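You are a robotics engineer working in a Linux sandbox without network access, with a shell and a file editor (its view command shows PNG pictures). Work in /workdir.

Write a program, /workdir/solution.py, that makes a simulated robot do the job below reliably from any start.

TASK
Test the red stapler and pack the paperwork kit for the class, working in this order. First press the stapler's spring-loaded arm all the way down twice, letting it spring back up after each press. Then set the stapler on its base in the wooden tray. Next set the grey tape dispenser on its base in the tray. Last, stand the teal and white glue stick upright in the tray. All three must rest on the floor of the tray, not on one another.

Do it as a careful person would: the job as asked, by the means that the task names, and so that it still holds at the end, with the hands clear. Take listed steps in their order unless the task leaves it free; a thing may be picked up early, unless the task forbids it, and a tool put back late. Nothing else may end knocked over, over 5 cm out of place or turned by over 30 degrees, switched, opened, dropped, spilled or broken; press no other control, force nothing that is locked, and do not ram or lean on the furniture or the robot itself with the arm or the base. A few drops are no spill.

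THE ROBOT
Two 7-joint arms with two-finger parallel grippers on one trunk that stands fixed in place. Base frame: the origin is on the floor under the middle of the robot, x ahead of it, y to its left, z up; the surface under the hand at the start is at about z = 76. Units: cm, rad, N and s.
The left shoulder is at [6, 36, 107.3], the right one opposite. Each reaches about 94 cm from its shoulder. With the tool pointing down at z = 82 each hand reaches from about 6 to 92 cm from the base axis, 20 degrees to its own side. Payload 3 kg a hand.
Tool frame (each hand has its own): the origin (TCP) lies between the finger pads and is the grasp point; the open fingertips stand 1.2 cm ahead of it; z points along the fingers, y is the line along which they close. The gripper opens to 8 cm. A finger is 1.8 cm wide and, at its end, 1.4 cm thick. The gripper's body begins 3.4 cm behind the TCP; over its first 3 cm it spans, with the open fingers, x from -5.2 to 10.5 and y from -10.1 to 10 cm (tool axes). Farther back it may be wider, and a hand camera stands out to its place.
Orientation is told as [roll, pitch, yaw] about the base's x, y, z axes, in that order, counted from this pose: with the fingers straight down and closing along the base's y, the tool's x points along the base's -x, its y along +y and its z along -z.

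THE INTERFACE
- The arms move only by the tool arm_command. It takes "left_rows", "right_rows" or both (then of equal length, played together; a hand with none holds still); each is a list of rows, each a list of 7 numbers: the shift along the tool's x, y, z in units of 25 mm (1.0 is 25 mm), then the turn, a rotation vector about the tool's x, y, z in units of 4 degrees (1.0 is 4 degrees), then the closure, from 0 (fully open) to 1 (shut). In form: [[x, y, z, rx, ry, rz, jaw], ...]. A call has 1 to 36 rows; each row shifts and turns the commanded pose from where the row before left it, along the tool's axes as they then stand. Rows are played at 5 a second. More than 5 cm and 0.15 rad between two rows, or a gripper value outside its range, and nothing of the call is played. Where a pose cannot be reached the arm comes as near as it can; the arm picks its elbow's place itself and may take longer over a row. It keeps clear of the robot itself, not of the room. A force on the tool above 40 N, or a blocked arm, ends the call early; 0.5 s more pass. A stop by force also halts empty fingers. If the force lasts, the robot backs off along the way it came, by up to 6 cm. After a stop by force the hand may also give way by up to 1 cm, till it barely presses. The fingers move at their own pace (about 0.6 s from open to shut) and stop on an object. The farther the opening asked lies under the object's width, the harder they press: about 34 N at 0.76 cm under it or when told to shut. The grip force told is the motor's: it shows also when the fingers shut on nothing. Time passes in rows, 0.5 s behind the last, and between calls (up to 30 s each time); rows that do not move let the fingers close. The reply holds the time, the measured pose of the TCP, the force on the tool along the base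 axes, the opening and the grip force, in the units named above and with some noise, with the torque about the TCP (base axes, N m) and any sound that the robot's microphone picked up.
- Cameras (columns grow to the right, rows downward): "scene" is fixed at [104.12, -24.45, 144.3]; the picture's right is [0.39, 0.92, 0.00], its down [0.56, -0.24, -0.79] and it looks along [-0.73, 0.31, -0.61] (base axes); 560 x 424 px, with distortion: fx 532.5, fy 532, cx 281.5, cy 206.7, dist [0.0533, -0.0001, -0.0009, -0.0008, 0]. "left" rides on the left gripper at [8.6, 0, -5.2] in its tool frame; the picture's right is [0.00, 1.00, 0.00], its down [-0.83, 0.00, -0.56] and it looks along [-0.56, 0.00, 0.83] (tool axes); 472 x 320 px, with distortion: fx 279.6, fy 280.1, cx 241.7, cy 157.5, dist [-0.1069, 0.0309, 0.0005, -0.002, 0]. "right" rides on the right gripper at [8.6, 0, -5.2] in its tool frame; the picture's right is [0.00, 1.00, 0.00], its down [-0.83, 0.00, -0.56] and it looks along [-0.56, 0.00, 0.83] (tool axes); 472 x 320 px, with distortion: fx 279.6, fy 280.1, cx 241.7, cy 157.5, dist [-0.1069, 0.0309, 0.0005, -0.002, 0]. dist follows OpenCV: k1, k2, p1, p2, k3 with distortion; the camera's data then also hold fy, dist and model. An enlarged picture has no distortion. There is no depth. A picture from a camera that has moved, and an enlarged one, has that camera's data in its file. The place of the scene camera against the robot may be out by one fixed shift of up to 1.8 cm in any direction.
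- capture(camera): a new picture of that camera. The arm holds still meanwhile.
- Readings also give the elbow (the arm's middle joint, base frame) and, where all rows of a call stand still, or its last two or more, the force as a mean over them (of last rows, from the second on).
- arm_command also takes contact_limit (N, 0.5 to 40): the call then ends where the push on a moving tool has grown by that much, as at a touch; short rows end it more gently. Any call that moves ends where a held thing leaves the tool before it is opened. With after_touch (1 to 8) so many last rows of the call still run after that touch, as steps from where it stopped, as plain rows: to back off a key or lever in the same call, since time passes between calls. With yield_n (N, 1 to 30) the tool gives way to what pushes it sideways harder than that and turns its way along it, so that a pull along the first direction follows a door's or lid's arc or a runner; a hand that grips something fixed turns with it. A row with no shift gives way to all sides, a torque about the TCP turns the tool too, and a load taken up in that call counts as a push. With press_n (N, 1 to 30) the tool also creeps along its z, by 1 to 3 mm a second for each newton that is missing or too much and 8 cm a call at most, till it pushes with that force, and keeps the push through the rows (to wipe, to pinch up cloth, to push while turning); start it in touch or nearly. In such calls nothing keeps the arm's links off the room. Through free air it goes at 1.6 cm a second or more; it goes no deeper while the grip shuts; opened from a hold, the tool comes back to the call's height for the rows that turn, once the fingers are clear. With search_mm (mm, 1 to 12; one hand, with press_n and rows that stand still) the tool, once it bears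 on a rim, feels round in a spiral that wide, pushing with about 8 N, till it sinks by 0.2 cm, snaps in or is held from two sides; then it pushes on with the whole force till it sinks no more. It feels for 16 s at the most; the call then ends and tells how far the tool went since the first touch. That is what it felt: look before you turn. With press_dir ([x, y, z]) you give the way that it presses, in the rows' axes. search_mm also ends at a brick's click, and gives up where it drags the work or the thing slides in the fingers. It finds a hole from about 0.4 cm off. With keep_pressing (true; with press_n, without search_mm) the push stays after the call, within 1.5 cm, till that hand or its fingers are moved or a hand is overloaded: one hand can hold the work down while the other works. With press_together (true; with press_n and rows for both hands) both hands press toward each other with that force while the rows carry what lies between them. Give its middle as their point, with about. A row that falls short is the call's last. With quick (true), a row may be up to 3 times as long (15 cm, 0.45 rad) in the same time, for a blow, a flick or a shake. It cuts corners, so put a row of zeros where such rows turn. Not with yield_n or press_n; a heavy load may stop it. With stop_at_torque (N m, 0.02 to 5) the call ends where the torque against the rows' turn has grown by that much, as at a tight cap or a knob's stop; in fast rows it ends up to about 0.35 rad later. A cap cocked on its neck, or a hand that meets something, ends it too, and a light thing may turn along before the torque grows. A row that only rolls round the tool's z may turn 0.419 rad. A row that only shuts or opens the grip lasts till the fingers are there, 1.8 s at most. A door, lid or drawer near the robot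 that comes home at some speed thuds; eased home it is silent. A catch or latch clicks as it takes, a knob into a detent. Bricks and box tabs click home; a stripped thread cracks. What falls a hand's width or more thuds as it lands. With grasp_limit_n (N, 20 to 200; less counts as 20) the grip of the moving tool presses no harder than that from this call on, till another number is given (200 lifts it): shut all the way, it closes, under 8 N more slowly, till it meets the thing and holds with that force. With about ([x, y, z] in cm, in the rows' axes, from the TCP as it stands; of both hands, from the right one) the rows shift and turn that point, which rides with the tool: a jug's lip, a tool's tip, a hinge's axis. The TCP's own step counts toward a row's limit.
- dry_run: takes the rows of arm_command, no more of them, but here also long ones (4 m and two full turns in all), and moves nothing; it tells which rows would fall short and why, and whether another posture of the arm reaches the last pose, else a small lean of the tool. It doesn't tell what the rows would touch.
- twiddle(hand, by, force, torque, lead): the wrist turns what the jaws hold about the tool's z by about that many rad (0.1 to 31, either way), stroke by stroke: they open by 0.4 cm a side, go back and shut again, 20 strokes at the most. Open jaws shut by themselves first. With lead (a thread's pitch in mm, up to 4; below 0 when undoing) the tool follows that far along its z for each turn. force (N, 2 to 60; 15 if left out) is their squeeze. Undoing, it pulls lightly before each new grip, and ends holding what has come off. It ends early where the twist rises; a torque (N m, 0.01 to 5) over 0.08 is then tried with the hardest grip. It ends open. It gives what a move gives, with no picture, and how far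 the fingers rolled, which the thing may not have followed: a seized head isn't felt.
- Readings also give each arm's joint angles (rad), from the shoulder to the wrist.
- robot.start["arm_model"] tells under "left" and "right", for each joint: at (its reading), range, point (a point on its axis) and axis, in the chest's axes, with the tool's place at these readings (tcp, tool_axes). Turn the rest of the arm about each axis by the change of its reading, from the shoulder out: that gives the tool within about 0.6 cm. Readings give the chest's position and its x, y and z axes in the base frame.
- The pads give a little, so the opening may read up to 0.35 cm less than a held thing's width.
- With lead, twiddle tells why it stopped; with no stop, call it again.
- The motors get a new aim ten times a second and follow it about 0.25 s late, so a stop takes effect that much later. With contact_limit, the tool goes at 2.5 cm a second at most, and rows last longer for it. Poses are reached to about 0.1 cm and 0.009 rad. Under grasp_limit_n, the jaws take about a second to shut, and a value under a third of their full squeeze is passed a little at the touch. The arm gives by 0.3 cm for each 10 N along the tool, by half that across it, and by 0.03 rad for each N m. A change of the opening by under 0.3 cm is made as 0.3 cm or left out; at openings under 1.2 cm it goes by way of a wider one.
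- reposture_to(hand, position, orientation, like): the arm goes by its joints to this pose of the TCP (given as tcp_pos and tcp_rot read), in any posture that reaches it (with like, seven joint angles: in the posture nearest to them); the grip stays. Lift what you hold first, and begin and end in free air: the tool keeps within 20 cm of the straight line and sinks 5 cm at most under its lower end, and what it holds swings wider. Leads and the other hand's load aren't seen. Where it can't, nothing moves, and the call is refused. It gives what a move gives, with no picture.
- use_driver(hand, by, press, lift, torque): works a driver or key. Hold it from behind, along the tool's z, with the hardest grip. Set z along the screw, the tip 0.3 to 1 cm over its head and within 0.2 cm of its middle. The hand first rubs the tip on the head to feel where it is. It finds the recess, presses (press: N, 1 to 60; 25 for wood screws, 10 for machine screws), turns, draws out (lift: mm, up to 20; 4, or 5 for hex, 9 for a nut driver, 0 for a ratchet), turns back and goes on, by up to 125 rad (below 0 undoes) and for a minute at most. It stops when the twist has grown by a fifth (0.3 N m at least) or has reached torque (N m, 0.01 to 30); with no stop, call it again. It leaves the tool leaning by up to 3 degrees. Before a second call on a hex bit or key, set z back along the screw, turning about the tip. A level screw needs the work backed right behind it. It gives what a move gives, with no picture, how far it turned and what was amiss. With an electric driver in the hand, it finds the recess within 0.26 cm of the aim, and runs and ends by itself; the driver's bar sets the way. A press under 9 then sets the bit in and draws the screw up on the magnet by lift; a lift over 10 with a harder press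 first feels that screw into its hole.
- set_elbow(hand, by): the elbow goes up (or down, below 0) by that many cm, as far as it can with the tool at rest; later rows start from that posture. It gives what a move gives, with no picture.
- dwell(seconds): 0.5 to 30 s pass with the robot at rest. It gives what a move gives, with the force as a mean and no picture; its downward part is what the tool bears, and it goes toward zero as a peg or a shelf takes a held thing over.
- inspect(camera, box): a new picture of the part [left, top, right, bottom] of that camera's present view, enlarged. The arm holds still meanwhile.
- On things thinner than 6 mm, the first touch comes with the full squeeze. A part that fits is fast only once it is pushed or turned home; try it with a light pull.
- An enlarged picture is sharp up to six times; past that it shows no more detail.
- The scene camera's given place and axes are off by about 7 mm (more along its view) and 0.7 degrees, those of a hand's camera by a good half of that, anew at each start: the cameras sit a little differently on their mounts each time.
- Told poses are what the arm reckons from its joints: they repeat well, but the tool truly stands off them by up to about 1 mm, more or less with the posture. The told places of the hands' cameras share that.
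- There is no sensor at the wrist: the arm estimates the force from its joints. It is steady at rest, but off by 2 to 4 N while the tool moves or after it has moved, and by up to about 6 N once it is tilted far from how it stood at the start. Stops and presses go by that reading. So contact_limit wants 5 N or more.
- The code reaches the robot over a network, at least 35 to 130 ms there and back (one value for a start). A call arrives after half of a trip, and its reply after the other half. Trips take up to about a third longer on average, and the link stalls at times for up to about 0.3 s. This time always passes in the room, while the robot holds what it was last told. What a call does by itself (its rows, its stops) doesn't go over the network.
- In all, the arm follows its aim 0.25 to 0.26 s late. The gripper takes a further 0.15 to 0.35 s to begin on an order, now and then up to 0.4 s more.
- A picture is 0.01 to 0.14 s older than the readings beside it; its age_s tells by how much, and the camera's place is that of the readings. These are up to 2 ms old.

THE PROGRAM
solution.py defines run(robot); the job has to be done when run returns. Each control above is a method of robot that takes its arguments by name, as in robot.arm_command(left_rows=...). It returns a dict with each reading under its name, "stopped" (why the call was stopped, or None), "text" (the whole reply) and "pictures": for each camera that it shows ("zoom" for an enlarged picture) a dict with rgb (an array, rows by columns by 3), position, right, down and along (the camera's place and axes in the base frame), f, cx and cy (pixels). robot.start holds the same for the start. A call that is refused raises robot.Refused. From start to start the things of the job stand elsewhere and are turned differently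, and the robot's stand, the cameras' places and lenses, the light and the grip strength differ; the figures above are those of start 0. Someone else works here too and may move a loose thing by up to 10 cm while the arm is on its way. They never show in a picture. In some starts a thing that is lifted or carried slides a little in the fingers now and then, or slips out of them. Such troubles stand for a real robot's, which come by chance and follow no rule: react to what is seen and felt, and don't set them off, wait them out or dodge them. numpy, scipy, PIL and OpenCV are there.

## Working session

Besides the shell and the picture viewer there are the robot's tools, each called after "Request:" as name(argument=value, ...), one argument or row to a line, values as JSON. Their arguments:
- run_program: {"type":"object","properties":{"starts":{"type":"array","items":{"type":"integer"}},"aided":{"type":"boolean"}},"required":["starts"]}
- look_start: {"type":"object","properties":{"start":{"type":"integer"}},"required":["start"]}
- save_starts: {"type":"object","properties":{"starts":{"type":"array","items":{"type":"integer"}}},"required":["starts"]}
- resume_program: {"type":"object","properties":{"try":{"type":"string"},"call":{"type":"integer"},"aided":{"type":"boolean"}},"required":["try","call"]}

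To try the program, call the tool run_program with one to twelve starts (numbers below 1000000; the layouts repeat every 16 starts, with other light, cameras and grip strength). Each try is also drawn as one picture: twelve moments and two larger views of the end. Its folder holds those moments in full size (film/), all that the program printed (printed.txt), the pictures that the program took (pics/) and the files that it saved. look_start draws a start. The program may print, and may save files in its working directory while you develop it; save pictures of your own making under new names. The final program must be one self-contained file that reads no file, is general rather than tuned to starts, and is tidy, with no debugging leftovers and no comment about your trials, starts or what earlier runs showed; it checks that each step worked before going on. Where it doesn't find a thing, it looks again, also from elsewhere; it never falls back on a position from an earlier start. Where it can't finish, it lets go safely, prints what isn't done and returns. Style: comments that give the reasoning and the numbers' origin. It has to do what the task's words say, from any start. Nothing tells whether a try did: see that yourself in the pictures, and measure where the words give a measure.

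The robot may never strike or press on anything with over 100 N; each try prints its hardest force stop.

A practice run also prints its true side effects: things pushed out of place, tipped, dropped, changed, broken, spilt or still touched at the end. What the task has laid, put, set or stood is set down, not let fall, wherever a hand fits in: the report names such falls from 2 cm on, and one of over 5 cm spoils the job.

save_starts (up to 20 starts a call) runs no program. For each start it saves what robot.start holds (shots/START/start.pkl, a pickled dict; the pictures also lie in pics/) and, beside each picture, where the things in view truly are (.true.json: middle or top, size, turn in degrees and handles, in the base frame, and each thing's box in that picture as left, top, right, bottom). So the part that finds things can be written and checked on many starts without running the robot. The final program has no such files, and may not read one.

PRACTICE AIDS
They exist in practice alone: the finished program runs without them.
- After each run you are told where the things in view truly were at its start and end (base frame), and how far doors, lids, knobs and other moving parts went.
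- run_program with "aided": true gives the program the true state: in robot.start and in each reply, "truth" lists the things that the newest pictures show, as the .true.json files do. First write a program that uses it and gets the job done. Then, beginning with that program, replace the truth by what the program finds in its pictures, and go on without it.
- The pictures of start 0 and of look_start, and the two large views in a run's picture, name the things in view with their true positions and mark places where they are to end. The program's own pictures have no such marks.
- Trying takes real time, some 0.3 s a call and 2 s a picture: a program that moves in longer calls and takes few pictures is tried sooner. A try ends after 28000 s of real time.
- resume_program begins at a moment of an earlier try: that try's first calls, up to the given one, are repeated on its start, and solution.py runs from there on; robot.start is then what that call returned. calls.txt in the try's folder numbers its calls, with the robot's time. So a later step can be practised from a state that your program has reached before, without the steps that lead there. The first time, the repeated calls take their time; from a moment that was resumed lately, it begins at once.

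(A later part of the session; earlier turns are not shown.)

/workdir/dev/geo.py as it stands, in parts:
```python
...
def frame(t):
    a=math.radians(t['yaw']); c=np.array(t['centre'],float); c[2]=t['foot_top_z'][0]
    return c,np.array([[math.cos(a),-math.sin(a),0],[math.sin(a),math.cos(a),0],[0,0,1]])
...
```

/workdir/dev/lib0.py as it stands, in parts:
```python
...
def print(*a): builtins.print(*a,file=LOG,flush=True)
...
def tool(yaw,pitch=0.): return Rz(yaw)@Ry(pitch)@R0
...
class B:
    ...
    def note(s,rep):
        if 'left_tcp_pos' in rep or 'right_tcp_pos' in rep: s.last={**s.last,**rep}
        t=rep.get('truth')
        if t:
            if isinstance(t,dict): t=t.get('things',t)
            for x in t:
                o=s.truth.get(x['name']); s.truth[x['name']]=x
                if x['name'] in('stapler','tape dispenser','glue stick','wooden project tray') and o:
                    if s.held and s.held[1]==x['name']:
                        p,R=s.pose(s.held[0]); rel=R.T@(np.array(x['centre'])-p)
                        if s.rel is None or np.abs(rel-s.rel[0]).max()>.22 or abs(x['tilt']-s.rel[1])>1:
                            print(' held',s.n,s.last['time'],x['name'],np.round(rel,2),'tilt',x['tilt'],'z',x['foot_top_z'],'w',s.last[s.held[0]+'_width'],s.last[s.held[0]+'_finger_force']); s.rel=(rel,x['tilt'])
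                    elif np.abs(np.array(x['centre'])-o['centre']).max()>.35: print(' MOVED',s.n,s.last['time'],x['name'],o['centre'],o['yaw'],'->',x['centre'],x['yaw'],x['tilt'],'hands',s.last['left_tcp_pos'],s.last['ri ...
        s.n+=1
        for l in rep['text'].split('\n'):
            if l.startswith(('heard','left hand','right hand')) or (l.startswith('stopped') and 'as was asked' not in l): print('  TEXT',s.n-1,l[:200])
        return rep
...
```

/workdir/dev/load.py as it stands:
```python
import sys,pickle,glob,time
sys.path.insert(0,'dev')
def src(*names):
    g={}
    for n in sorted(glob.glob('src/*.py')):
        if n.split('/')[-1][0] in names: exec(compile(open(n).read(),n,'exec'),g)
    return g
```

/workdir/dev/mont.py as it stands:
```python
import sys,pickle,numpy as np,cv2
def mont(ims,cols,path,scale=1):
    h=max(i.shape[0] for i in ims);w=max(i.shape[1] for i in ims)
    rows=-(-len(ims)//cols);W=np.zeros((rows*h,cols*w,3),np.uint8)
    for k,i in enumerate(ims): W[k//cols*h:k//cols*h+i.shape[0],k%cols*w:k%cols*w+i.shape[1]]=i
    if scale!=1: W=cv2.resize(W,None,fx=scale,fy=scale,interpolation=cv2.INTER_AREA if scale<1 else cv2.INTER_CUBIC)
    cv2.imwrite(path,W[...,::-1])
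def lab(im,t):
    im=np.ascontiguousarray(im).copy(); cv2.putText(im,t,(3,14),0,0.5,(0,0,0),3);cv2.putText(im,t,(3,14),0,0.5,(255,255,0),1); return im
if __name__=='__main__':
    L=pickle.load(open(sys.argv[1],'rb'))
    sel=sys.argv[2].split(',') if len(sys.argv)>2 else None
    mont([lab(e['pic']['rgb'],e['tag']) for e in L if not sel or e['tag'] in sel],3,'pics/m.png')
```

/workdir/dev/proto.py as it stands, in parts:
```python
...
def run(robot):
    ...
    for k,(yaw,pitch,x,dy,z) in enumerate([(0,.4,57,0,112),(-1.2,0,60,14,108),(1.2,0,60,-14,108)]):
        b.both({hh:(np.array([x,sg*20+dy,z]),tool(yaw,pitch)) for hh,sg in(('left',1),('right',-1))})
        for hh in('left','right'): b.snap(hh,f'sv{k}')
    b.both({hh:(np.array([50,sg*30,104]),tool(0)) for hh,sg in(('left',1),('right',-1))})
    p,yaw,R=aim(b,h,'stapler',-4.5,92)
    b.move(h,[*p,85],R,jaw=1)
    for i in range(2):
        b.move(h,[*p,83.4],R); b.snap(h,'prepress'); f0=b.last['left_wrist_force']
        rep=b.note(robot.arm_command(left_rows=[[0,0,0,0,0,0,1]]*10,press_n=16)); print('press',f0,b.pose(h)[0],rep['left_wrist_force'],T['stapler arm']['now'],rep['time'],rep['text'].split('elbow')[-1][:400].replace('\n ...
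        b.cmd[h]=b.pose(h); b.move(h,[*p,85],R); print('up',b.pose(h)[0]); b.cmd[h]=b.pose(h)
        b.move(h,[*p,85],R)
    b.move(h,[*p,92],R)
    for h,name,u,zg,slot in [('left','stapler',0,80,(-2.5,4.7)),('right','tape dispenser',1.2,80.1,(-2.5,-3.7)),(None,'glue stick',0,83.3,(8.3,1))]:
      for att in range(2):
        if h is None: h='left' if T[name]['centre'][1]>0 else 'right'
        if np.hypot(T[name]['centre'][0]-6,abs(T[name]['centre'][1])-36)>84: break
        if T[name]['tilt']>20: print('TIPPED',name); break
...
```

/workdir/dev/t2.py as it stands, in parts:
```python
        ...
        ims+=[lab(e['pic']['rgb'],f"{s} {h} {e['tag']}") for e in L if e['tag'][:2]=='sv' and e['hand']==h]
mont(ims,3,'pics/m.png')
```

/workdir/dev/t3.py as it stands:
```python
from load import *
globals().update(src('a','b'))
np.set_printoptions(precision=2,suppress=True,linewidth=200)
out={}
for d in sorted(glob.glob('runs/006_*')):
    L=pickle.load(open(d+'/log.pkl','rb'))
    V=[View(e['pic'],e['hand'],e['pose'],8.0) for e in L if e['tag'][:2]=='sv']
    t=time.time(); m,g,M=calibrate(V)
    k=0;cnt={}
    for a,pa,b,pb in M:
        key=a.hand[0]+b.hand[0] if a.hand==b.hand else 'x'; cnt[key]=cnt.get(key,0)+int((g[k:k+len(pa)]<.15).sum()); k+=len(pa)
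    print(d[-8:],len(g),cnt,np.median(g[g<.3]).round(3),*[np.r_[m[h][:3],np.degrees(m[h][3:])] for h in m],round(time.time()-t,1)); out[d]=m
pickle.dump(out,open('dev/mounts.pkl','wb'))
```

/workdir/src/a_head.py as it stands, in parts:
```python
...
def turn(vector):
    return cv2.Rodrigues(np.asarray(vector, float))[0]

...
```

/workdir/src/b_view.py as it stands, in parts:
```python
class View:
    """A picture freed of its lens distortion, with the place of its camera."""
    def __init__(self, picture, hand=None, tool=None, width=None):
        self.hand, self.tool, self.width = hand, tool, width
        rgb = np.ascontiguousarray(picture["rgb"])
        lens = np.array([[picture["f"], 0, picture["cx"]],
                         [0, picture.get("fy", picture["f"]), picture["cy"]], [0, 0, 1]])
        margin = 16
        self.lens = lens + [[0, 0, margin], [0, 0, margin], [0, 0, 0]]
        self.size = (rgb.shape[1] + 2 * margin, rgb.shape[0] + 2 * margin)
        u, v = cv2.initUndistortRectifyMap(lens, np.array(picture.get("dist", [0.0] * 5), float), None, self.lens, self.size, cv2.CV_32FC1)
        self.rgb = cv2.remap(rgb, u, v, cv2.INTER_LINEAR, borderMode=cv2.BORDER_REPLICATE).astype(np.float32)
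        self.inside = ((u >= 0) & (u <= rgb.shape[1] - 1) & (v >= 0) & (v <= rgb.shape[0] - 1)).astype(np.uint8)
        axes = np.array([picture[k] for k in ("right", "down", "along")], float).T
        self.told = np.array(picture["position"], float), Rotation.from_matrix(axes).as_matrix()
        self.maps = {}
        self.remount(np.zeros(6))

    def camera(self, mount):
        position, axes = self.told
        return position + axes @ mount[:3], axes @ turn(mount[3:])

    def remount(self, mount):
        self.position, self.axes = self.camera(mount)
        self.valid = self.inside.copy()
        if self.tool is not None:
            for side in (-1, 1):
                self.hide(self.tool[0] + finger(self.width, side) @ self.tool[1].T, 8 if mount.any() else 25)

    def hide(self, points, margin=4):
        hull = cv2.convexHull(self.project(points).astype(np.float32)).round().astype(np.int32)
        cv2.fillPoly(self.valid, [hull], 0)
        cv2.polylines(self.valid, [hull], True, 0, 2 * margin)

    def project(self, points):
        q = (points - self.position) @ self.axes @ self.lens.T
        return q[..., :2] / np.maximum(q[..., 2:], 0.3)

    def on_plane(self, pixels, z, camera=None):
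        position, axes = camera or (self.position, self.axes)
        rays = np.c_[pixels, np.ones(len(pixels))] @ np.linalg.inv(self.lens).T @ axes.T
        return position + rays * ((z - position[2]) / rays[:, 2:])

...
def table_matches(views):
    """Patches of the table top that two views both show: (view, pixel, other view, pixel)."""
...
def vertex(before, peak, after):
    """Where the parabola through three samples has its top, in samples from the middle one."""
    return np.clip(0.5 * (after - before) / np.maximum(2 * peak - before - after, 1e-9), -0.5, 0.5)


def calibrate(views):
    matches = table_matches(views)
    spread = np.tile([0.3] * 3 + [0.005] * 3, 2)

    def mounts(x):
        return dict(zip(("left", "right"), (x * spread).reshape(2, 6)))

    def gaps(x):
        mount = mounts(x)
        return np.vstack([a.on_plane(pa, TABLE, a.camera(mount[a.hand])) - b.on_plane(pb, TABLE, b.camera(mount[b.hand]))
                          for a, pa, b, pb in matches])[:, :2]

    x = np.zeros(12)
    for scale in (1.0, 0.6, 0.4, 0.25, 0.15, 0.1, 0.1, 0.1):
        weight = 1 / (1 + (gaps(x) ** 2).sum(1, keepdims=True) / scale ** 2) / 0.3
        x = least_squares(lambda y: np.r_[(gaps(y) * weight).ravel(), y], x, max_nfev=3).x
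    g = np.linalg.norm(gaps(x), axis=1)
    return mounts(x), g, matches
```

```bash
cd /workdir; echo $PYTHONPATH; python3 dev/t3.py
```

```text
_start10 1085 {'x': 177, 'll': 162, 'rr': 22} 0.083 [ 0.12  0.2   0.17 -0.13  0.1  -0.12] [-0.09  0.02  0.21 -0.11 -0.16  0.05] 0.7
_start11 1244 {'x': 155, 'll': 132, 'rr': 37} 0.126 [-0.13 -0.04 -0.43  0.1  -0.18  0.06] [ 0.08  0.23  0.31 -0.34 -0.05  0.02] 0.6
_start12 1256 {'x': 167, 'll': 195, 'rr': 70} 0.096 [ 0.04  0.23  0.09  0.2   0.02 -0.26] [ 0.16 -0.34 -0.1   0.33  0.19 -0.03] 0.7
_start15 1042 {'x': 84, 'll': 137, 'rr': 18} 0.117 [ 0.19  0.03  0.15 -0.07  0.2  -0.1 ] [ 0.02  0.22  0.24 -0.05  0.01  0.  ] 0.8
_start16 1248 {'x': 146, 'll': 220, 'rr': 63} 0.122 [ 0.2  -0.19  0.3   0.28  0.42  0.17] [-0.12 -0.1  -0.41 -0.43 -0.17  0.03] 0.7
_start17 1363 {'x': 235, 'll': 226, 'rr': 46} 0.116 [-0.12 -0.09  0.27 -0.13  0.22  0.01] [ 0.26 -0.06 -0.33 -0.2   0.15 -0.41] 0.7
_start19 1233 {'x': 96, 'll': 227, 'rr': 46} 0.109 [ 0.    0.07 -0.14  0.04  0.31 -0.15] [-0.17  0.07  0.11 -0.3  -0.05 -0.24] 0.7
_start20 1290 {'x': 170, 'll': 135, 'rr': 76} 0.131 [ 0.1  -0.33 -0.48  0.43  0.2   0.03] [-0.09  0.24  0.47 -0.22 -0.16  0.09] 0.8
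6_start7 1368 {'x': 186, 'll': 194, 'rr': 51} 0.13 [ 0.32 -0.18  0.18 -0.15  0.17 -0.1 ] [-0.    0.28  0.12 -0.28 -0.08 -0.34] 0.7
6_start9 1081 {'x': 123, 'll': 105, 'rr': 15} 0.117 [ 0.16  0.06  0.05 -0.18  0.24 -0.11] [-0.03 -0.15  0.15  0.12  0.03  0.1 ] 0.7
```

```bash
cd /workdir; cat > dev/t4.py <<'E'
from load import *
import json,os
globals().update(src('a','b'))
from geo import frame
np.set_printoptions(precision=2,suppress=True,linewidth=200)
M=pickle.load(open('dev/mounts.pkl','rb'))
def chroma(rgb):
    l=np.log(cv2.GaussianBlur(rgb,(0,0),.8)+8); return np.dstack([l[...,0]-l[...,1],l[...,1]-l[...,2]])
def white(v):
    c=chroma(v.rgb)[::3,::3].reshape(-1,2); g=v.rgb[::3,::3].reshape(-1,3); c=c[(g.max(1)<245)&(g.min(1)>25)&(v.valid[::3,::3].ravel()>0)]
    m=np.zeros(2)
    for r in(.25,.15,.1,.08): m=np.median(c[np.linalg.norm(c-m,axis=1)<r],0)
    return m
lin=np.linspace
P={'stapler':[[u,v,5.3-.13*u] for u in lin(-5,5,12) for v in(-.6,0,.6)],
'tape dispenser':[[u,v,5.7+(u+7)*.165] for u in lin(-6,2.5,14) for v in(-.3,0,.3)],
'glue stick':[[0,0,z] for z in lin(7,9,8)],
'wooden project tray':[[u,v,.6] for u in lin(-10,10,14) for v in lin(-6.5,6.5,8)]}
cols={'stapler':(255,0,0),'tape dispenser':(200,200,0),'glue stick':(0,200,200),'wooden project tray':(150,80,0)}
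im=np.full((800,1200,3),255,np.uint8)
def px(c): return (int(500+c[0]*300),int(550-c[1]*300))
for a in np.arange(-1.5,2.3,.25): cv2.line(im,px((a,-1)),px((a,2)),(220,220,220)); cv2.putText(im,f'{a:.2f}',px((a,-.75)),0,.4,(0,0,0))
for a in np.arange(-.75,2,.25): cv2.line(im,px((-2,a)),px((3,a)),(220,220,220)); cv2.putText(im,f'{a:.2f}',px((-1.6,a)),0,.4,(0,0,0))
for d in M:
    L=pickle.load(open(d+'/log.pkl','rb')); ws=[]
    for e in L:
        if e['hand']=='scene' or not e['tag'].startswith(('sv','hover')): continue
        v=View(e['pic'],e['hand'],e['pose'],8.0); v.remount(M[d][e['hand']]); w=white(v); c=chroma(v.rgb)-w; ws.append((e['hand'][0],w.round(2).tolist()))
        for n in P:
            if n=='wooden project tray' and e['tag'][:2]!='sv': continue
            o,R=frame(e['truth'][n]); uv=v.project(np.array(P[n])@R.T+o).round().astype(int)
            ok=(uv>=0).all(1)&(uv<v.size).all(1); uv=uv[ok]; uv=uv[v.valid[uv[:,1],uv[:,0]]>0]
            if np.linalg.norm(o[:2]-v.position[:2])>35: continue
            for q in c[uv[:,1],uv[:,0]]: cv2.circle(im,px(q),1,cols[n],-1)
    print(d[-7:],[(h,round(w[0],2),round(w[1],2)) for h,w in ws[:8]])
cv2.imwrite('pics/m.png',im[...,::-1])
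E
python3 dev/t4.py
```

```text
start10 [('l', 0.01, 0.04), ('r', -0.11, -0.05), ('l', 0.02, 0.04), ('r', -0.11, -0.04), ('l', 0.02, 0.04), ('r', -0.11, -0.05), ('l', 0.03, 0.06), ('l', 0.03, 0.06)]
start11 [('l', -0.04, 0.01), ('r', -0.01, 0.03), ('l', -0.04, 0.01), ('r', -0.01, 0.03), ('l', -0.04, 0.01), ('r', -0.01, 0.03), ('l', -0.04, 0.0), ('l', -0.04, 0.0)]
start12 [('l', 0.04, 0.06), ('r', 0.04, 0.06), ('l', 0.04, 0.06), ('r', 0.04, 0.06), ('l', 0.04, 0.06), ('r', 0.04, 0.06), ('l', 0.04, 0.06), ('l', 0.04, 0.06)]
start15 [('l', -0.02, -0.01), ('r', -0.04, -0.04), ('l', -0.02, -0.02), ('r', -0.04, -0.04), ('l', -0.02, -0.01), ('r', -0.04, -0.04), ('l', -0.03, -0.02), ('l', -0.02, -0.02)]
start16 [('l', 0.03, 0.04), ('r', 0.01, 0.03), ('l', 0.04, 0.05), ('r', 0.02, 0.03), ('l', 0.04, 0.05), ('r', 0.01, 0.02), ('l', 0.04, 0.05), ('l', 0.04, 0.05)]
start17 [('l', 0.03, 0.04), ('r', 0.01, 0.03), ('l', 0.03, 0.03), ('r', 0.01, 0.04), ('l', 0.03, 0.04), ('r', 0.01, 0.03), ('l', 0.03, 0.03), ('l', 0.03, 0.03)]
start19 [('l', 0.04, 0.01), ('r', -0.01, -0.02), ('l', 0.04, 0.01), ('r', -0.01, -0.02), ('l', 0.04, 0.01), ('r', -0.01, -0.02), ('l', 0.04, 0.01), ('l', 0.04, 0.01)]
start20 [('l', -0.0, 0.01), ('r', 0.01, 0.03), ('l', -0.0, 0.01), ('r', 0.0, 0.02), ('l', -0.01, 0.01), ('r', 0.01, 0.02), ('l', -0.01, 0.01), ('l', -0.01, 0.01)]
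_start7 [('l', 0.02, 0.01), ('r', -0.03, -0.03), ('l', 0.02, 0.01), ('r', -0.03, -0.02), ('l', 0.02, 0.02), ('r', -0.04, -0.03), ('l', 0.02, 0.0), ('l', 0.02, 0.01)]
_start9 [('l', 0.02, 0.07), ('r', 0.04, 0.1), ('l', 0.02, 0.07), ('r', 0.05, 0.11), ('l', 0.02, 0.07), ('r', 0.04, 0.1), ('l', 0.02, 0.06), ('l', 0.02, 0.06)]
```

View /workdir/pics/m.png

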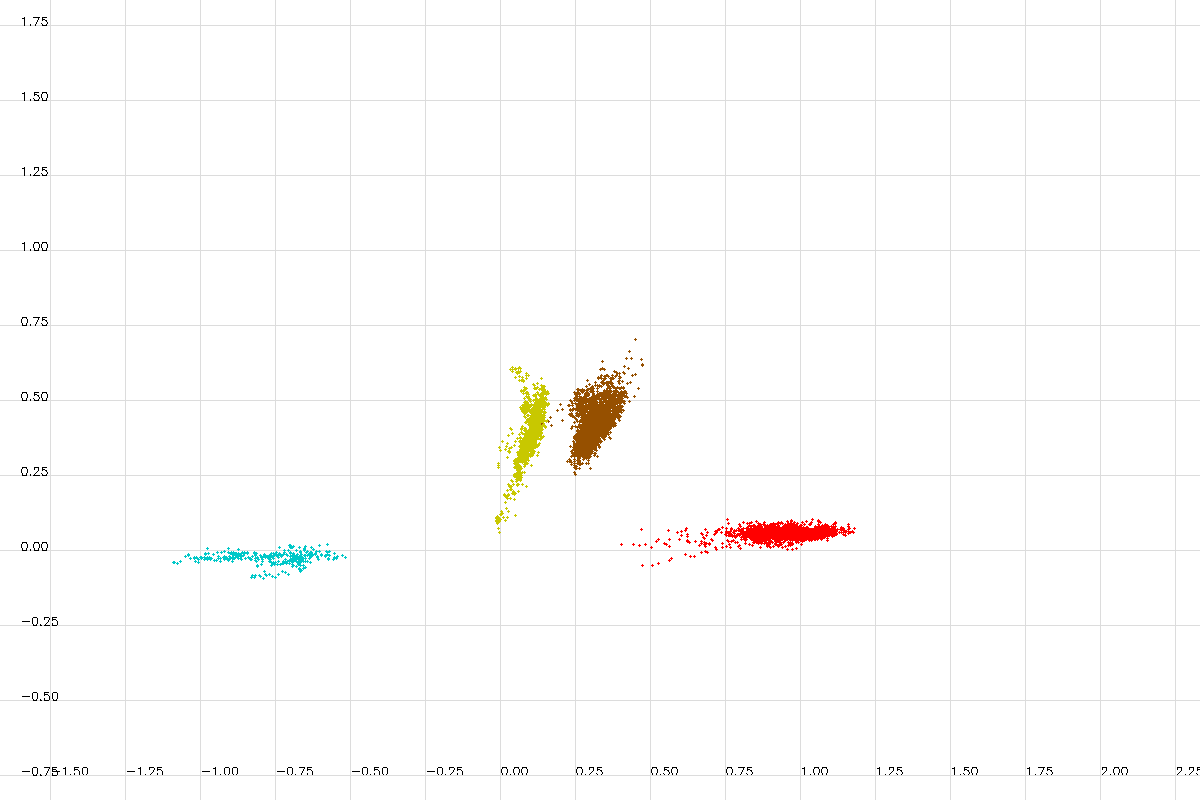

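```bash
cd /workdir; python3 - <<'E'
s=open('src/b_view.py').read()
s=s.replace('''    def hide(self, points, margin=4):''','''    def colour(self, name):
        if not self.maps:
            level = np.log(cv2.GaussianBlur(self.rgb, (0, 0), 0.8) + 8)
            chroma = level[..., :2] - level[..., 1:]
            usable = (self.rgb.max(2) < 245) & (self.rgb.min(2) > 25) & (self.valid > 0)
            samples, cast = chroma[usable][::9], np.zeros(2)
            for radius in (0.2, 0.14, 0.1, 0.08):
                near = samples[np.linalg.norm(samples - cast, axis=1) < radius]
                if len(near) > 100:
                    cast = np.median(near, axis=0)
            a, b = np.moveaxis(chroma - cast, 2, 0)
            strength, hue = np.hypot(a, b), np.degrees(np.arctan2(b, a))
            for key, (centre, width, full) in COLOURS.items():
                gate = np.clip((width - abs((hue - centre + 180) % 360 - 180)) / 8 + 0.5, 0, 1)
                self.maps[key] = (gate * np.clip(1.4 * strength / full - 0.4, 0, 1)).astype(np.float32)
        return self.maps[name]

    def hide(self, points, margin=4):''')
s='''COLOURS = {"red": (3, 14, 0.75), "tape": (82, 16, 0.3), "wood": (50, 15, 0.42), "teal": (182, 16, 0.6)}


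'''+s
open('src/b_view.py','w').write(s)
E
cat > src/c_fit.py <<'E'
Pose = namedtuple("Pose", "p R")


def apply(pose, points):
    return pose.p + np.asarray(points, float) @ pose.R.T


def hull(view, points):
    """The corners of a convex part's outline in a view, as 3-D points in order."""
    return points[cv2.convexHull(view.project(points).astype(np.float32), returnPoints=False)[:, 0]]


def silhouette(view, thing, pose):
    """The pixels in which the thing's telltale colour should show: its parts painted from far to near."""
    mask = np.zeros(view.valid.shape, np.uint8)
    parts = [(apply(pose, part), 1) for part in thing.coloured] + [(apply(pose, part), 0) for part in thing.plain]
    for points, value in sorted(parts, key=lambda part: -np.linalg.norm(part[0].mean(0) - view.position)):
        corners = np.clip(view.project(hull(view, points)), -5000, 5000)
        cv2.fillConvexPoly(mask, (corners * 16).round().astype(np.int32), value, cv2.LINE_8, 4)
    return mask


def sample(image, pixels):
    pixels = pixels.astype(np.float32)
    return cv2.remap(image, pixels[..., 0], pixels[..., 1], cv2.INTER_LINEAR)


def outline(view, thing, pose):
    """Points every 4 mm along the coloured outline, and the outward normal of each in the picture."""
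    points, normals = [], []
    for part in thing.coloured:
        corners = hull(view, apply(pose, part))
        sides = np.roll(corners, -1, 0) - corners
        pixels = view.project(corners)
        step = np.roll(pixels, -1, 0) - pixels
        length = np.linalg.norm(step, axis=1) + 1e-9
        ends = np.cumsum(length)
        at = (np.arange(thing.samples) + 0.5) * ends[-1] / thing.samples
        k = np.searchsorted(ends, at)
        points.append(corners[k] + sides[k] * (1 - (ends[k] - at) / length[k])[:, None])
        normals.append(np.c_[step[k, 1], -step[k, 0]] / length[k, None])
    points, normals = np.vstack(points), np.vstack(normals)
    across = view.project(points)[:, None] + normals[:, None] * np.array([-2.0, 2.0])[:, None]
    shown = sample(silhouette(view, thing, pose), across)
    keep = (shown[:, 0] > 0) & (shown[:, 1] == 0) & (sample(view.valid, across).min(1) > 0)
    return points[keep], normals[keep]


def edges(view, thing, pose, reach):
    """For each outline point, where within `reach` cm along its normal the colour ends, and how sharply."""
    points, normals = outline(view, thing, pose)
    if not len(points):
        return None
    depth = np.maximum((points - view.position) @ view.axes[:, 2], 1.0)
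    step = np.maximum(reach * view.lens[0, 0] / depth / 8, 0.6)
    pixels = view.project(points)
    line = pixels[:, None] + (normals * step[:, None])[:, None] * np.arange(-12, 13)[:, None]
    value, valid = sample(view.colour(thing.colour), line), sample(view.valid, line)
    kernel = np.array([0.2, 0.4, 0.4, 0.0, -0.4, -0.4, -0.2])
    windows = np.lib.stride_tricks.sliding_window_view
    drop = windows(value, 7, axis=1) @ kernel * windows(valid, 7, axis=1).min(2)
    k = 1 + np.argmax(drop[:, 1:-1] * (1 - 0.4 * np.linspace(-1, 1, 17) ** 2), axis=1)
    rows = np.arange(len(k))
    offset = (k - 9 + vertex(drop[rows, k - 1], drop[rows, k], drop[rows, k + 1])) * step
    strength = np.clip((drop[rows, k] - 0.15) / 0.4, 0, 1)
    return points, normals, offset, strength, depth


def fit(views, thing, pose, freedom, reaches=(1.5, 1.5, 0.8, 0.8, 0.4, 0.4)):
    """The pose, near the given one, whose outline lies on the colour's edges in all the views."""
    freedom, moved = np.asarray(freedom, float), np.zeros(6)
    for reach in reaches:
        rows, gaps, weights, scales = [], [], [], []
        for view in views:
            found = edges(view, thing, pose, reach)
            if found is None:
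                continue
            points, normals, offset, strength, depth = found
            per_cm = view.lens[0, 0] / depth
            lean = ((view.project(points) - view.lens[:2, 2]) / view.lens[0, 0] * normals).sum(1)
            pull = np.c_[normals, -lean] @ view.axes.T
            rows.append(np.c_[pull, np.cross(points - pose.p, pull)] * freedom)
            gaps.append(offset / per_cm)
            noise = np.hypot(0.1, 1.5 / per_cm)
            weights.append(strength / (3 * noise) ** 2)
            scales.append(np.maximum(noise, reach / 4))
        if not rows:
            break
        rows, gaps, weights, scales = np.vstack(rows), *map(np.concatenate, (gaps, weights, scales))
        x = np.zeros(6)
        for soften in (3.0, 1.5, 1.0):
            w = weights / (1 + ((gaps - rows @ x) / (scales * soften)) ** 2) ** 2
            x = np.linalg.solve(rows.T @ (rows * w[:, None]) + np.eye(6), rows.T @ (gaps * w) - moved)
        moved += x
        pose = Pose(pose.p + (x * freedom)[:3], turn((x * freedom)[3:]) @ pose.R)
    return pose
E
cat > dev/shape.py <<'E'
from load import *
globals().update(src('a','b','c'))
from geo import frame
from mont import mont,lab
from types import SimpleNamespace as NS
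np.set_printoptions(precision=2,suppress=True,linewidth=200)
M=pickle.load(open('dev/mounts.pkl','rb'))
def ring(r,n=20): a=np.arange(n)*2*np.pi/n; return np.c_[r*np.cos(a),r*np.sin(a)]
def stap(x):
    us=[x[0],-6.6,-4.5,-1,3,6.2,x[1]]; P=[]
    for u,(w,lo,hi) in zip(us,x[2:].reshape(-1,3)):
        for v,t in((1,0),(1,.45),(.85,.75),(.5,.95),(0,1)):
            P+=[[u,s*v*w,lo+t*(hi-lo)] for s in(-1,1)]
    return NS(colour='red',coloured=[np.array(P)],plain=[],samples=80)
def disp(x):
    cu,cz,r,w,eu,ez=x
    c=ring(r,32); roll=np.array([[cu+a,v,cz+b] for a,b in c for v in(-w,w)])
    strip=np.array([[u,v,z] for u,z in((eu,ez),(cu-.17*r,cz+.985*r)) for v in(-w,w)])
    prof=[(-4,0),(-4,3.1),(2.8,4.9),(7,3.3),(7.4,0)]
    pl=[np.array([[u,s*v,z] for u,z in prof for v in(1.7,2.8)]) for s in(-1,1)]+[np.array([[cu+a,s*v,cz+b] for a,b in ring(1.4,12) for v in(w,2.1)]) for s in(-1,1)]
    return NS(colour='tape',coloured=[roll,strip],plain=pl,samples=50)
def glue(x):
    r,lo,hi,r2=x
    return NS(colour='teal',coloured=[np.array([[*c,z] for q,z in((r,lo),(r,hi-.3),(r2,hi)) for c in ring(q)])],plain=[],samples=40)
def tray(x):
    a,b,h,a0,b0,r=x
    P=[[np.sign(c[0])*(A-r)+c[0],np.sign(c[1])*(B-r)+c[1],z] for A,B,z in((a,b,h),(a0,b0,0.1)) for c in ring(r,16)@turn([0,0,np.pi/16])[:2,:2]]
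    return NS(colour='wood',coloured=[np.array(P)],plain=[],samples=120)
S={'stapler':(stap,[-7.2,7.2, 1,4.1,5.0, 1.7,3.9,5.6, 1.85,3.7,5.9, 1.85,3.3,5.7, 1.8,2.9,5.0, 1.7,2.6,4.3, 1.2,2.7,3.7]),
'tape dispenser':(disp,[2.6,4.3,2.9,.97,-6.7,5.7]),'glue stick':(glue,[1.22,5.4,9.7,1.0]),'wooden project tray':(tray,[12,8.5,2.7,11.9,8.4,1.2])}
D=[]
for d in M:
    for e in pickle.load(open(d+'/log.pkl','rb')):
        if e['hand']!='scene' and e['tag'].startswith(('sv','hover','near')):
            v=View(e['pic'],e['hand'],e['pose'],8.0); v.remount(M[d][e['hand']]); v.colour('red'); v.rgb=v.rgb.astype(np.uint8); D.append((v,e['truth'],e['tag']))
ims=[]
for n,(f,x) in S.items():
    x=np.array(x,float); x0=x.copy()
    U=[(v,Pose(*frame(T[n]))) for v,T,t in D if (t[:2]=='sv' or n in t) and np.linalg.norm(np.array(T[n]['centre'][:2])-v.position[:2])<32]
    for it in range(5):
        th=f(x); J=[];r=[];W=[]
        ths=[f(x+.05*np.eye(len(x))[i]) for i in range(len(x))]
        for v,p in U:
            e=edges(v,th,p,.5)
            if e is None: continue
            P,N,o,s,dp=e; uv=v.project(P)
            def sup(t): return np.array([(v.project(apply(p,q))@N.T).max(0) for q in t.coloured])
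            s0=sup(th); k=np.abs(s0-(uv*N).sum(1)).argmin(0); ii=np.arange(len(k))
            J.append(np.array([(sup(t)-s0)[k,ii]/.05 for t in ths]).T*(dp/280)[:,None]); r.append(o*dp/280); W.append(s*(25/np.maximum(dp,20))**2)
        J,r,W=np.vstack(J),np.concatenate(r),np.concatenate(W); w=W/(1+(r/.15)**2)**2
        x=x+np.linalg.solve(J.T@(J*w[:,None])+3*np.eye(len(x)),J.T@(r*w)-3*(x-x0))
    print(n,len(U),x,'mad',np.median(np.abs(r[W>.2])).round(3))
    for v,p in [U[i] for i in (0,1,2,len(U)-1)]:
        e=edges(v,f(x),p,.5)
        if e is None: continue
        P,N,o,s,dp=e; uv=v.project(P); c=uv.mean(0); h=max(np.ptp(uv,axis=0).max()*.65,30); k=160/h
        A=np.array([[k,0,160-k*c[0]],[0,k,160-k*c[1]]]); im=cv2.warpAffine(v.rgb,A,(320,320))
        for q,q2,ss in zip(uv,uv+N*o[:,None],s):
            cv2.circle(im,tuple((q*k+A[:,2]).round().astype(int)),1,(0,255,0),-1)
            if ss>.1: cv2.circle(im,tuple((q2*k+A[:,2]).round().astype(int)),1,(255,0,255),-1)
        ims.append(im)
mont(ims,4,'pics/m.png')
E
time python3 dev/shape.py
```

```text
stapler 65 [-6.77  7.16  0.86  4.24  5.    1.59  3.96  5.73  1.82  3.8   6.02  1.84  3.42  5.92  1.75  2.91  5.07  1.72  2.68  4.5   1.25  2.84  3.97] mad 0.125
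tape dispenser 53 [ 2.82  4.    3.01  1.05 -6.59  5.62] mad 0.125
glue stick 60 [1.16 5.96 9.6  1.03] mad 0.088
wooden project tray 40 [12.05  8.58  2.4  11.94  8.35  1.24] mad 0.098
real	0m9.556s
user	0m9.116s
sys	0m1.027s
```

View /workdir/pics/m.png

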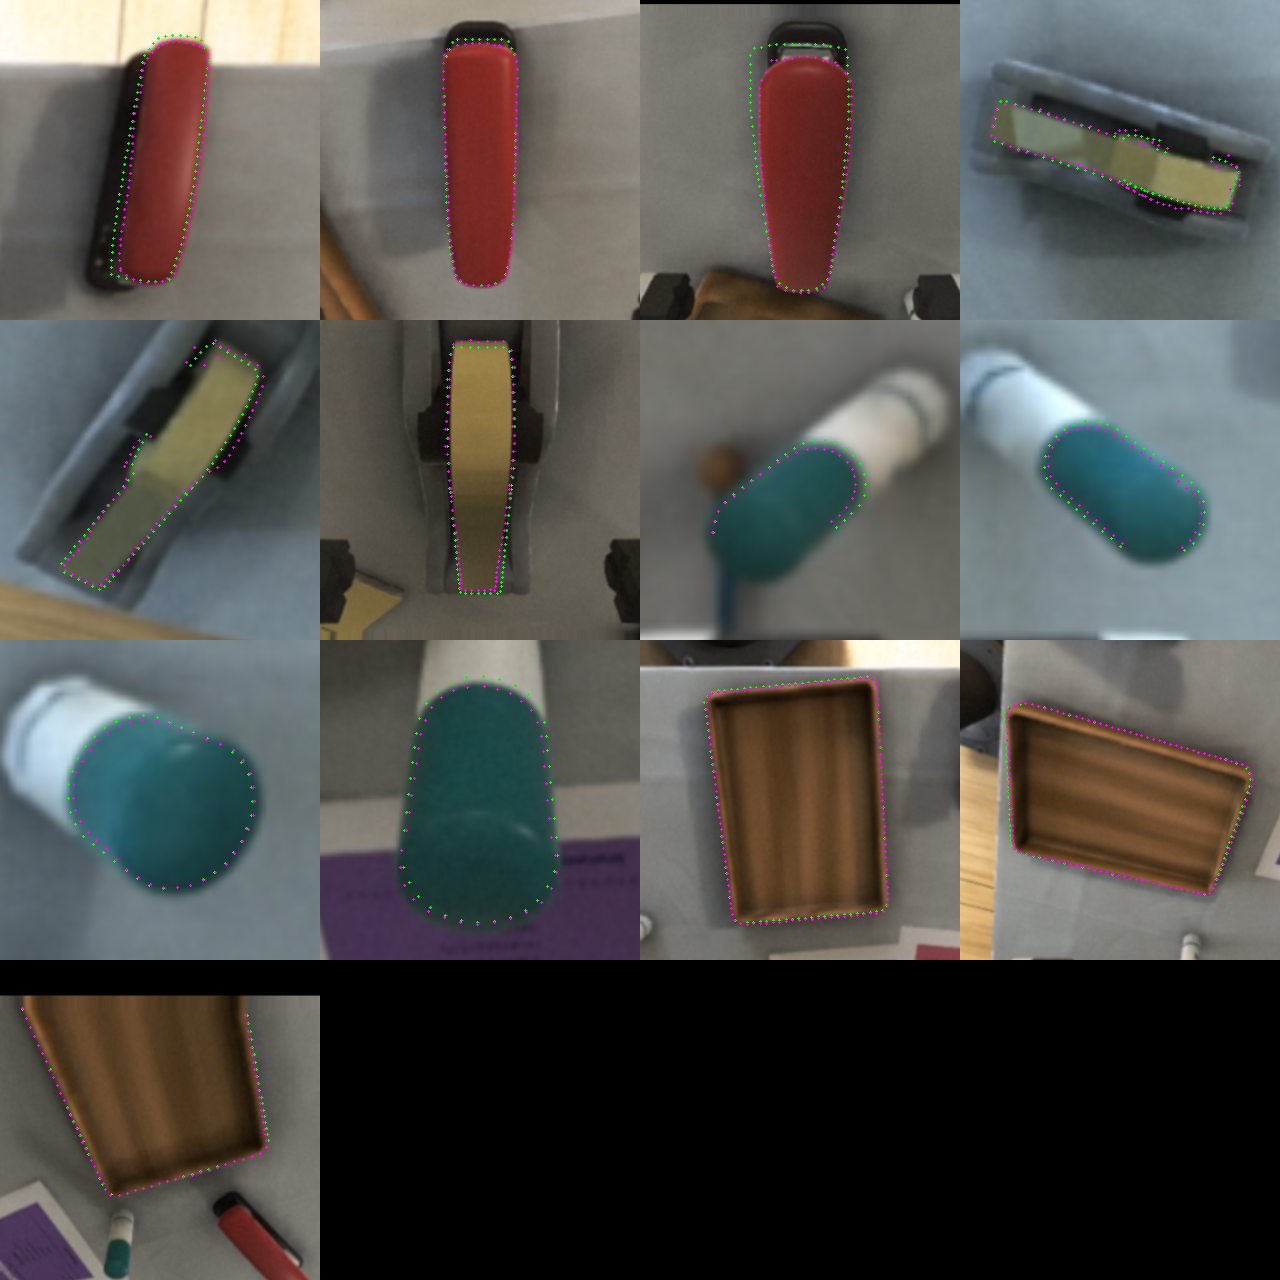

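```bash
cd /workdir; python3 - <<'E'
s=open('dev/shape.py').read()
head=s[:s.index("D=[]")]
open('dev/shapes0.py','w').write(head)
E
cat > dev/joint.py <<'E'
exec(open('dev/shapes0.py').read())
X={'stapler':[-6.77,7.16,0.86,4.24,5.,1.59,3.96,5.73,1.82,3.8,6.02,1.84,3.42,5.92,1.75,2.91,5.07,1.72,2.68,4.5,1.25,2.84,3.97],'tape dispenser':[2.82,4.,3.01,1.05,-6.59,5.62],'glue stick':[1.16,5.96,9.6,1.03],'wooden project tray':[12.05,8.58,2.4,11.94,8.35,1.24]}
X={k:np.array(v) for k,v in X.items()}; X0={k:np.array(S[k][1],float) for k in S}
D=[]
for d in M:
    for e in pickle.load(open(d+'/log.pkl','rb')):
        if e['hand']!='scene' and e['tag'].startswith(('sv','hover','near','at_')):
            v=View(e['pic'],e['hand'],e['pose'],8.0); v.remount(M[d][e['hand']]); v.colour('red'); v.rgb=v.rgb.astype(np.uint8); v.maps={k:a for k,a in v.maps.items()}; v.d=d; D.append((v,e['truth'],e['tag']))
def tp(T,n):
    o,R=frame(T[n])
    if n=='stapler': ax=T['stapler arm']['axis']; R=turn([0,0,math.atan2(ax[0],-ax[1])])
    return Pose(o,R)
def uses(v,T,t): return [n for n in S if (t[:2]=='sv' or n in t) and np.linalg.norm(np.array(T[n]['centre'][:2])-v.position[:2])<40]
MT={d:{h:m.copy() for h,m in M[d].items()} for d in M}
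spread=np.array([.3]*3+[.005]*3)
for rnd in range(4):
    TH={n:S[n][0](X[n]) for n in S}
    for d in M:
        for h in('left','right'):
            E=[]
            for v,T,t in D:
                if v.d==d and v.hand==h:
                    for n in uses(v,T,t):
                        e=edges(v,TH[n],tp(T,n),.6)
                        if e: E.append((v,e[0],e[1],(v.project(e[0])*e[1]).sum(1)+e[2],e[3],e[4]))
            def res(x):
                o=[]
                for v,P,N,tg,s,dp in E:
                    p,A=v.camera(x*spread); q=(P-p)@A@v.lens.T; o.append((((q[:,:2]/q[:,2:])*N).sum(1)-tg)*dp/280/.12*np.sqrt(s))
                return np.r_[np.concatenate(o),x]
            MT[d][h]=least_squares(res,MT[d][h]/spread,loss='soft_l1').x*spread
    for v,T,t in D: v.remount(MT[v.d][v.hand])
    for n,(f,_) in S.items():
        x=X[n]; U=[(v,tp(T,n)) for v,T,t in D if n in uses(v,T,t)]
        th=f(x); J=[];r=[];W=[]; ths=[f(x+.05*np.eye(len(x))[i]) for i in range(len(x))]
        for v,p in U:
            e=edges(v,th,p,.4)
            if e is None: continue
            P,N,o,s,dp=e; uv=v.project(P)
            def sup(t): return np.array([(v.project(apply(p,q))@N.T).max(0) for q in t.coloured])
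            s0=sup(th); k=np.abs(s0-(uv*N).sum(1)).argmin(0); ii=np.arange(len(k))
            J.append(np.array([(sup(t)-s0)[k,ii]/.05 for t in ths]).T*(dp/280)[:,None]); r.append(o*dp/280); W.append(s*(25/np.maximum(dp,20))**2*(dp>4))
        J,r,W=np.vstack(J),np.concatenate(r),np.concatenate(W); w=W/(1+(r/.15)**2)**2
        X[n]=x+np.linalg.solve(J.T@(J*w[:,None])+3*np.eye(len(x)),J.T@(r*w)-3*(x-X0[n]))
        if rnd==3: print(n,X[n],'mad',np.median(np.abs(r[W>.2])).round(3))
pickle.dump((MT,X),open('dev/truemounts.pkl','wb'))
ims=[]
for d in M:
    print(d[-7:],*[np.r_[MT[d][h][:3],np.degrees(MT[d][h][3:])] for h in('left','right')],'err',*[(M[d][h]-MT[d][h])[:3] for h in('left','right')])
    for h in('left','right'):
        v=[v for v,T,t in D if v.d==d and v.hand==h][0]
        yy,xx=np.meshgrid(np.arange(-7.5,7.5,.025),np.arange(3.2,-1.5,-.025)); pt,R=v.tool
        P=np.stack([np.full_like(yy,.9),yy,xx],-1)@R.T+pt
        im=sample(v.rgb,v.project(P)); ims.append(np.hstack([im[:,:200],im[:,-200:]]))
mont(ims[:12],3,'pics/m.png')
E
time python3 dev/joint.py
```

```text
stapler [-6.82  7.14  0.63  4.27  5.    1.51  4.18  5.66  1.79  3.92  6.28  1.82  3.49  5.94  1.68  2.9   5.    1.76  2.73  4.5   1.33  2.83  3.88] mad 0.07
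tape dispenser [ 2.77  3.94  3.09  1.04 -6.61  5.6 ] mad 0.084
glue stick [1.18 5.83 9.45 1.05] mad 0.075
wooden project tray [12.04  8.58  2.42 11.91  8.36  1.25] mad 0.076
start10 [ 0.11 -0.01  0.09 -0.3   0.08 -0.42] [ 0.04  0.01  0.25 -0.06 -0.41 -0.04] err [0.   0.21 0.08] [-0.14  0.   -0.04]
start11 [-0.24 -0.32 -0.54 -0.19  0.03  0.07] [ 0.02  0.19  0.39 -0.38 -0.02 -0.08] err [0.11 0.29 0.11] [ 0.05  0.05 -0.08]
start12 [-0.1   0.11 -0.3   0.17  0.26  0.03] [ 0.02 -0.09 -0.16  0.81  0.41 -0.09] err [0.14 0.12 0.39] [ 0.15 -0.25  0.07]
start15 [ 0.21 -0.3   0.23 -0.34  0.12 -0.35] [ 0.24  0.27 -0.16 -0.01 -0.38 -0.11] err [-0.02  0.34 -0.08] [-0.23 -0.05  0.4 ]
start16 [ 0.15 -0.21  0.38  0.34  0.4   0.32] [-0.13  0.32 -0.44  0.41 -0.18  0.2 ] err [ 0.04  0.02 -0.08] [ 0.01 -0.42  0.03]
start17 [-0.34 -0.28  0.2  -0.31  0.46  0.21] [ 0.18  0.11 -0.24  0.09  0.28 -0.81] err [0.21 0.19 0.07] [ 0.09 -0.17 -0.09]
start19 [-0.19 -0.26 -0.1  -0.32  0.55 -0.5 ] [-0.17  0.18  0.45 -0.23  0.08 -0.15] err [ 0.19  0.33 -0.04] [ 0.   -0.11 -0.34]
start20 [-0.05 -0.54 -0.66  0.32  0.27  0.04] [ 0.12 -0.09  0.96 -0.57 -0.47 -0.05] err [0.15 0.21 0.18] [-0.21  0.34 -0.48]
_start7 [ 0.49 -0.61  0.5  -0.74  0.1   0.41] [ 0.15  0.5   0.12  0.23 -0.14 -0.22] err [-0.17  0.43 -0.32] [-0.15 -0.21 -0.  ]
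_start9 [ 0.02 -0.4  -0.51 -0.63  0.46 -0.25] [-0.03 -0.03 -0.02  0.21  0.05 -0.16] err [0.13 0.47 0.56] [ 0.01 -0.13  0.17]
real	0m8.998s
user	0m9.027s
sys	0m0.702s
```

View /workdir/pics/m.png

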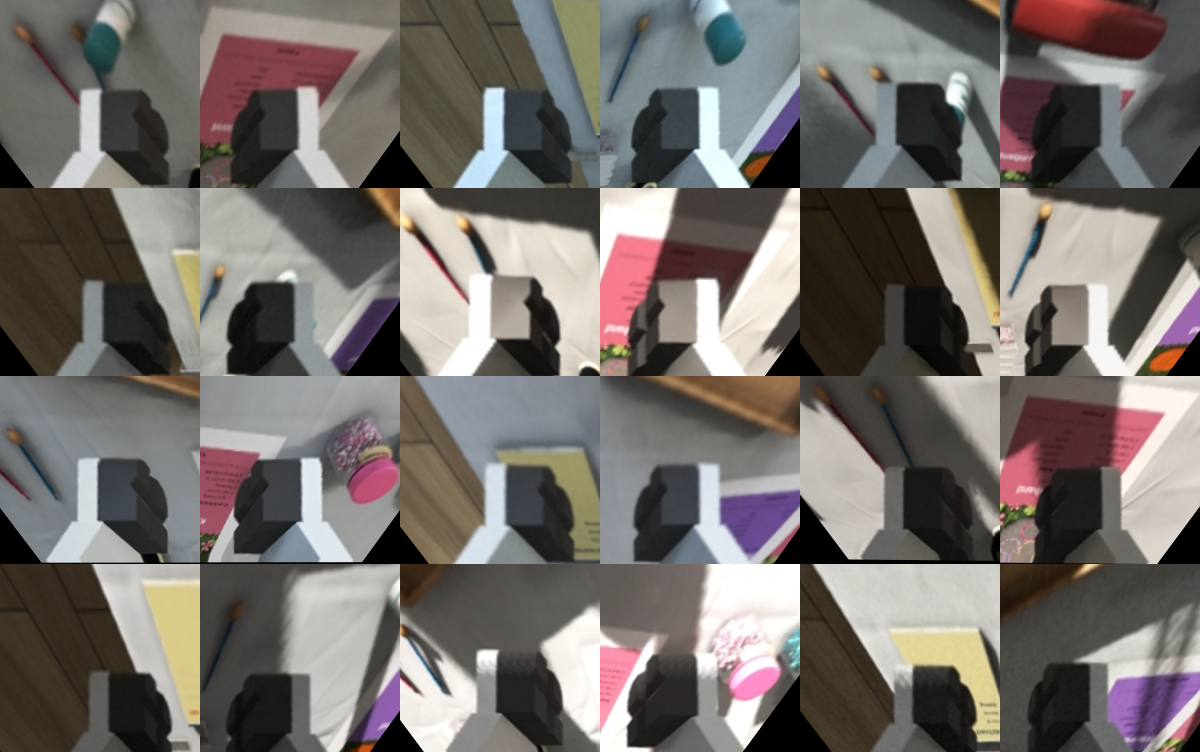

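```bash
cd /workdir; python3 - <<'E'
s=open('src/b_view.py').read()
s=s[:s.index('def calibrate(views)')]
s+='''PAD_CORNER = np.array([0.9, 1.03, -0.42])


def pad_corners(views):
    """Where one hand's camera shows the corner between each dark pad and its white finger: (point, pixel)."""
    view, cell = views[0], 0.03
    level = np.mean([np.log(v.rgb.mean(2) + 8) for v in views], axis=0).astype(np.float32)
    out, down = np.meshgrid(np.arange(-50, 51) * cell, np.arange(-50, 51) * cell)
    slant = (down + out) / math.sqrt(2)
    kernel = (np.sign(out) * (abs(out) < 0.2) * (down < -0.1) * (down > -1.35)
              + np.sign(slant.round(6)) * (abs(slant) < 0.2) * (down - out > 0.15) * (down - out < 1.5))
    out, down = np.meshgrid(np.arange(-90, 91) * cell, np.arange(-90, 91) * cell)
    found = []
    for side in (-1, 1):
        corner = (PAD_CORNER + [0, view.width / 2, 0]) * [1, side, 1]
        face = apply(view.tool, corner + np.dstack([0 * out, side * out, -down]))
        pixels = view.project(face)
        flat = sample(level, np.clip(pixels, 0, np.array(view.size) - 1))
        score = cv2.matchTemplate(flat, (kernel - kernel.mean()).astype(np.float32), cv2.TM_CCORR) / (kernel > 0).sum()
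        _, best, _, (u, v) = cv2.minMaxLoc(score)
        if best > 0.1:
            found.append((apply(view.tool, corner), pixels[v + 50, u + 50], best))
    return found


def calibrate(views):
    matches = table_matches(views)
    own = {hand: [view for view in views if view.hand == hand] for hand in ("left", "right")}
    corners = [(own[hand][0], *corner) for hand in own for corner in pad_corners(own[hand])]
    spread = np.tile([0.3] * 3 + [0.006] * 3, 2)

    def mounts(x):
        return dict(zip(own, (x * spread).reshape(2, 6)))

    def gaps(x):
        mount = mounts(x)
        table = [a.on_plane(pa, TABLE, a.camera(mount[a.hand])) - b.on_plane(pb, TABLE, b.camera(mount[b.hand]))
                 for a, pa, b, pb in matches]
        pads = [(view.project(point, view.camera(mount[view.hand])) - pixel) * 0.03 for view, point, pixel, _ in corners]
        return np.vstack([gap[:, :2] for gap in table] + pads + [np.zeros((0, 2))])

    x = np.zeros(12)
    noise = np.full((len(gaps(x)), 1), 0.3)
    noise[len(noise) - len(corners):] = 0.025
    for scale in (1.0, 0.6, 0.4, 0.25, 0.15, 0.1, 0.1, 0.1):
        weight = 1 / (1 + (gaps(x) ** 2).sum(1, keepdims=True) / scale ** 2) / noise
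        x = least_squares(lambda y: np.r_[(gaps(y) * weight).ravel(), y], x, max_nfev=3).x
    return mounts(x), gaps(x), corners
'''
s=s.replace('''    def project(self, points):
        q = (points - self.position) @ self.axes @ self.lens.T''','''    def project(self, points, camera=None):
        position, axes = camera or (self.position, self.axes)
        q = (points - position) @ axes @ self.lens.T''')
s=s.replace("self.hand, self.tool, self.width = hand, tool, width","self.hand, self.tool, self.width = hand, tool and Pose(*tool), width")
open('src/b_view.py','w').write(s)
E
cat > dev/t3.py <<'E'
from load import *
globals().update(src('a','b','c'))
np.set_printoptions(precision=2,suppress=True,linewidth=200)
MT,X=pickle.load(open('dev/truemounts.pkl','rb'))
out={};C=[];E=[]
for d in sorted(glob.glob('runs/006_*')):
    L=pickle.load(open(d+'/log.pkl','rb'))
    V=[View(e['pic'],e['hand'],e['pose'],8.0) for e in L if e['tag'][:2]=='sv']
    m,g,cs=calibrate(V)
    for v,P,px,b in cs:
        p,A=v.camera(MT[d][v.hand]); r=v.tool.R.T@A@np.linalg.inv(v.lens)@np.r_[px,1]; o=v.tool.R.T@(p-v.tool.p); q=o+r*(.9-o[0])/r[0]; C.append([abs(q[1])-4,q[2],b])
    E+=[m[h]-MT[d][h] for h in m]
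    print(d[-8:],len(cs),np.abs(g[-4:]).max().round(3),*[np.r_[(m[h]-MT[d][h])[:3],np.degrees((m[h]-MT[d][h])[3:])] for h in m]); out[d]=m
C=np.array(C); print(np.median(C,0),C.std(0),C.min(0),C.max(0)); E=np.array(E)*[1,1,1,57,57,57]; print(E.mean(0),E.std(0))
pickle.dump(out,open('dev/mounts.pkl','wb'))
E
python3 dev/t3.py
```

```text
_start10 4 0.013 [ 0.05 -0.06 -0.06 -0.11  0.    0.31] [-0.05 -0.08 -0.16 -0.09  0.15  0.11]
_start11 4 0.011 [ 0.09  0.09 -0.01  0.1  -0.18  0.01] [ 0.05 -0.18 -0.14 -0.13 -0.03  0.11]
_start12 4 0.024 [ 0.16 -0.03  0.17 -0.14 -0.22 -0.38] [ 0.17 -0.39 -0.2  -0.54 -0.28  0.04]
_start15 4 0.018 [-0.    0.09 -0.08 -0.01  0.09  0.07] [-0.11 -0.08 -0.21  0.09  0.29 -0.04]
_start16 4 0.027 [-0.11 -0.1  -0.03 -0.18  0.2  -0.21] [-0.02 -0.62  0.05 -1.01  0.05 -0.14]
_start17 4 0.019 [ 0.08 -0.01 -0.04 -0.04 -0.09 -0.24] [ 0.05 -0.47 -0.34 -0.42 -0.15  0.36]
_start19 4 0.009 [ 0.05  0.21 -0.23  0.23 -0.07  0.29] [ 0.15 -0.34 -0.44 -0.23 -0.28 -0.06]
_start20 4 0.033 [-0.06  0.02  0.02 -0.07  0.16 -0.11] [-0.13 -0.02 -0.33  0.02  0.28  0.3 ]
6_start7 4 0.011 [-0.11  0.21 -0.14  0.32  0.03 -0.6 ] [-0.07 -0.18 -0.24 -0.41  0.04 -0.15]
6_start9 4 0.018 [ 0.07  0.19  0.14  0.18 -0.09 -0.1 ] [ 0.07 -0.23 -0.22 -0.1  -0.12  0.28]
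[ 0.94 -0.44  1.12] [0.15 0.17 0.1 ] [ 0.59 -0.93  0.86] [ 1.24 -0.1   1.29]
[ 0.02 -0.1  -0.12 -0.13 -0.01 -0.01] [0.09 0.22 0.16 0.29 0.17 0.24]
```

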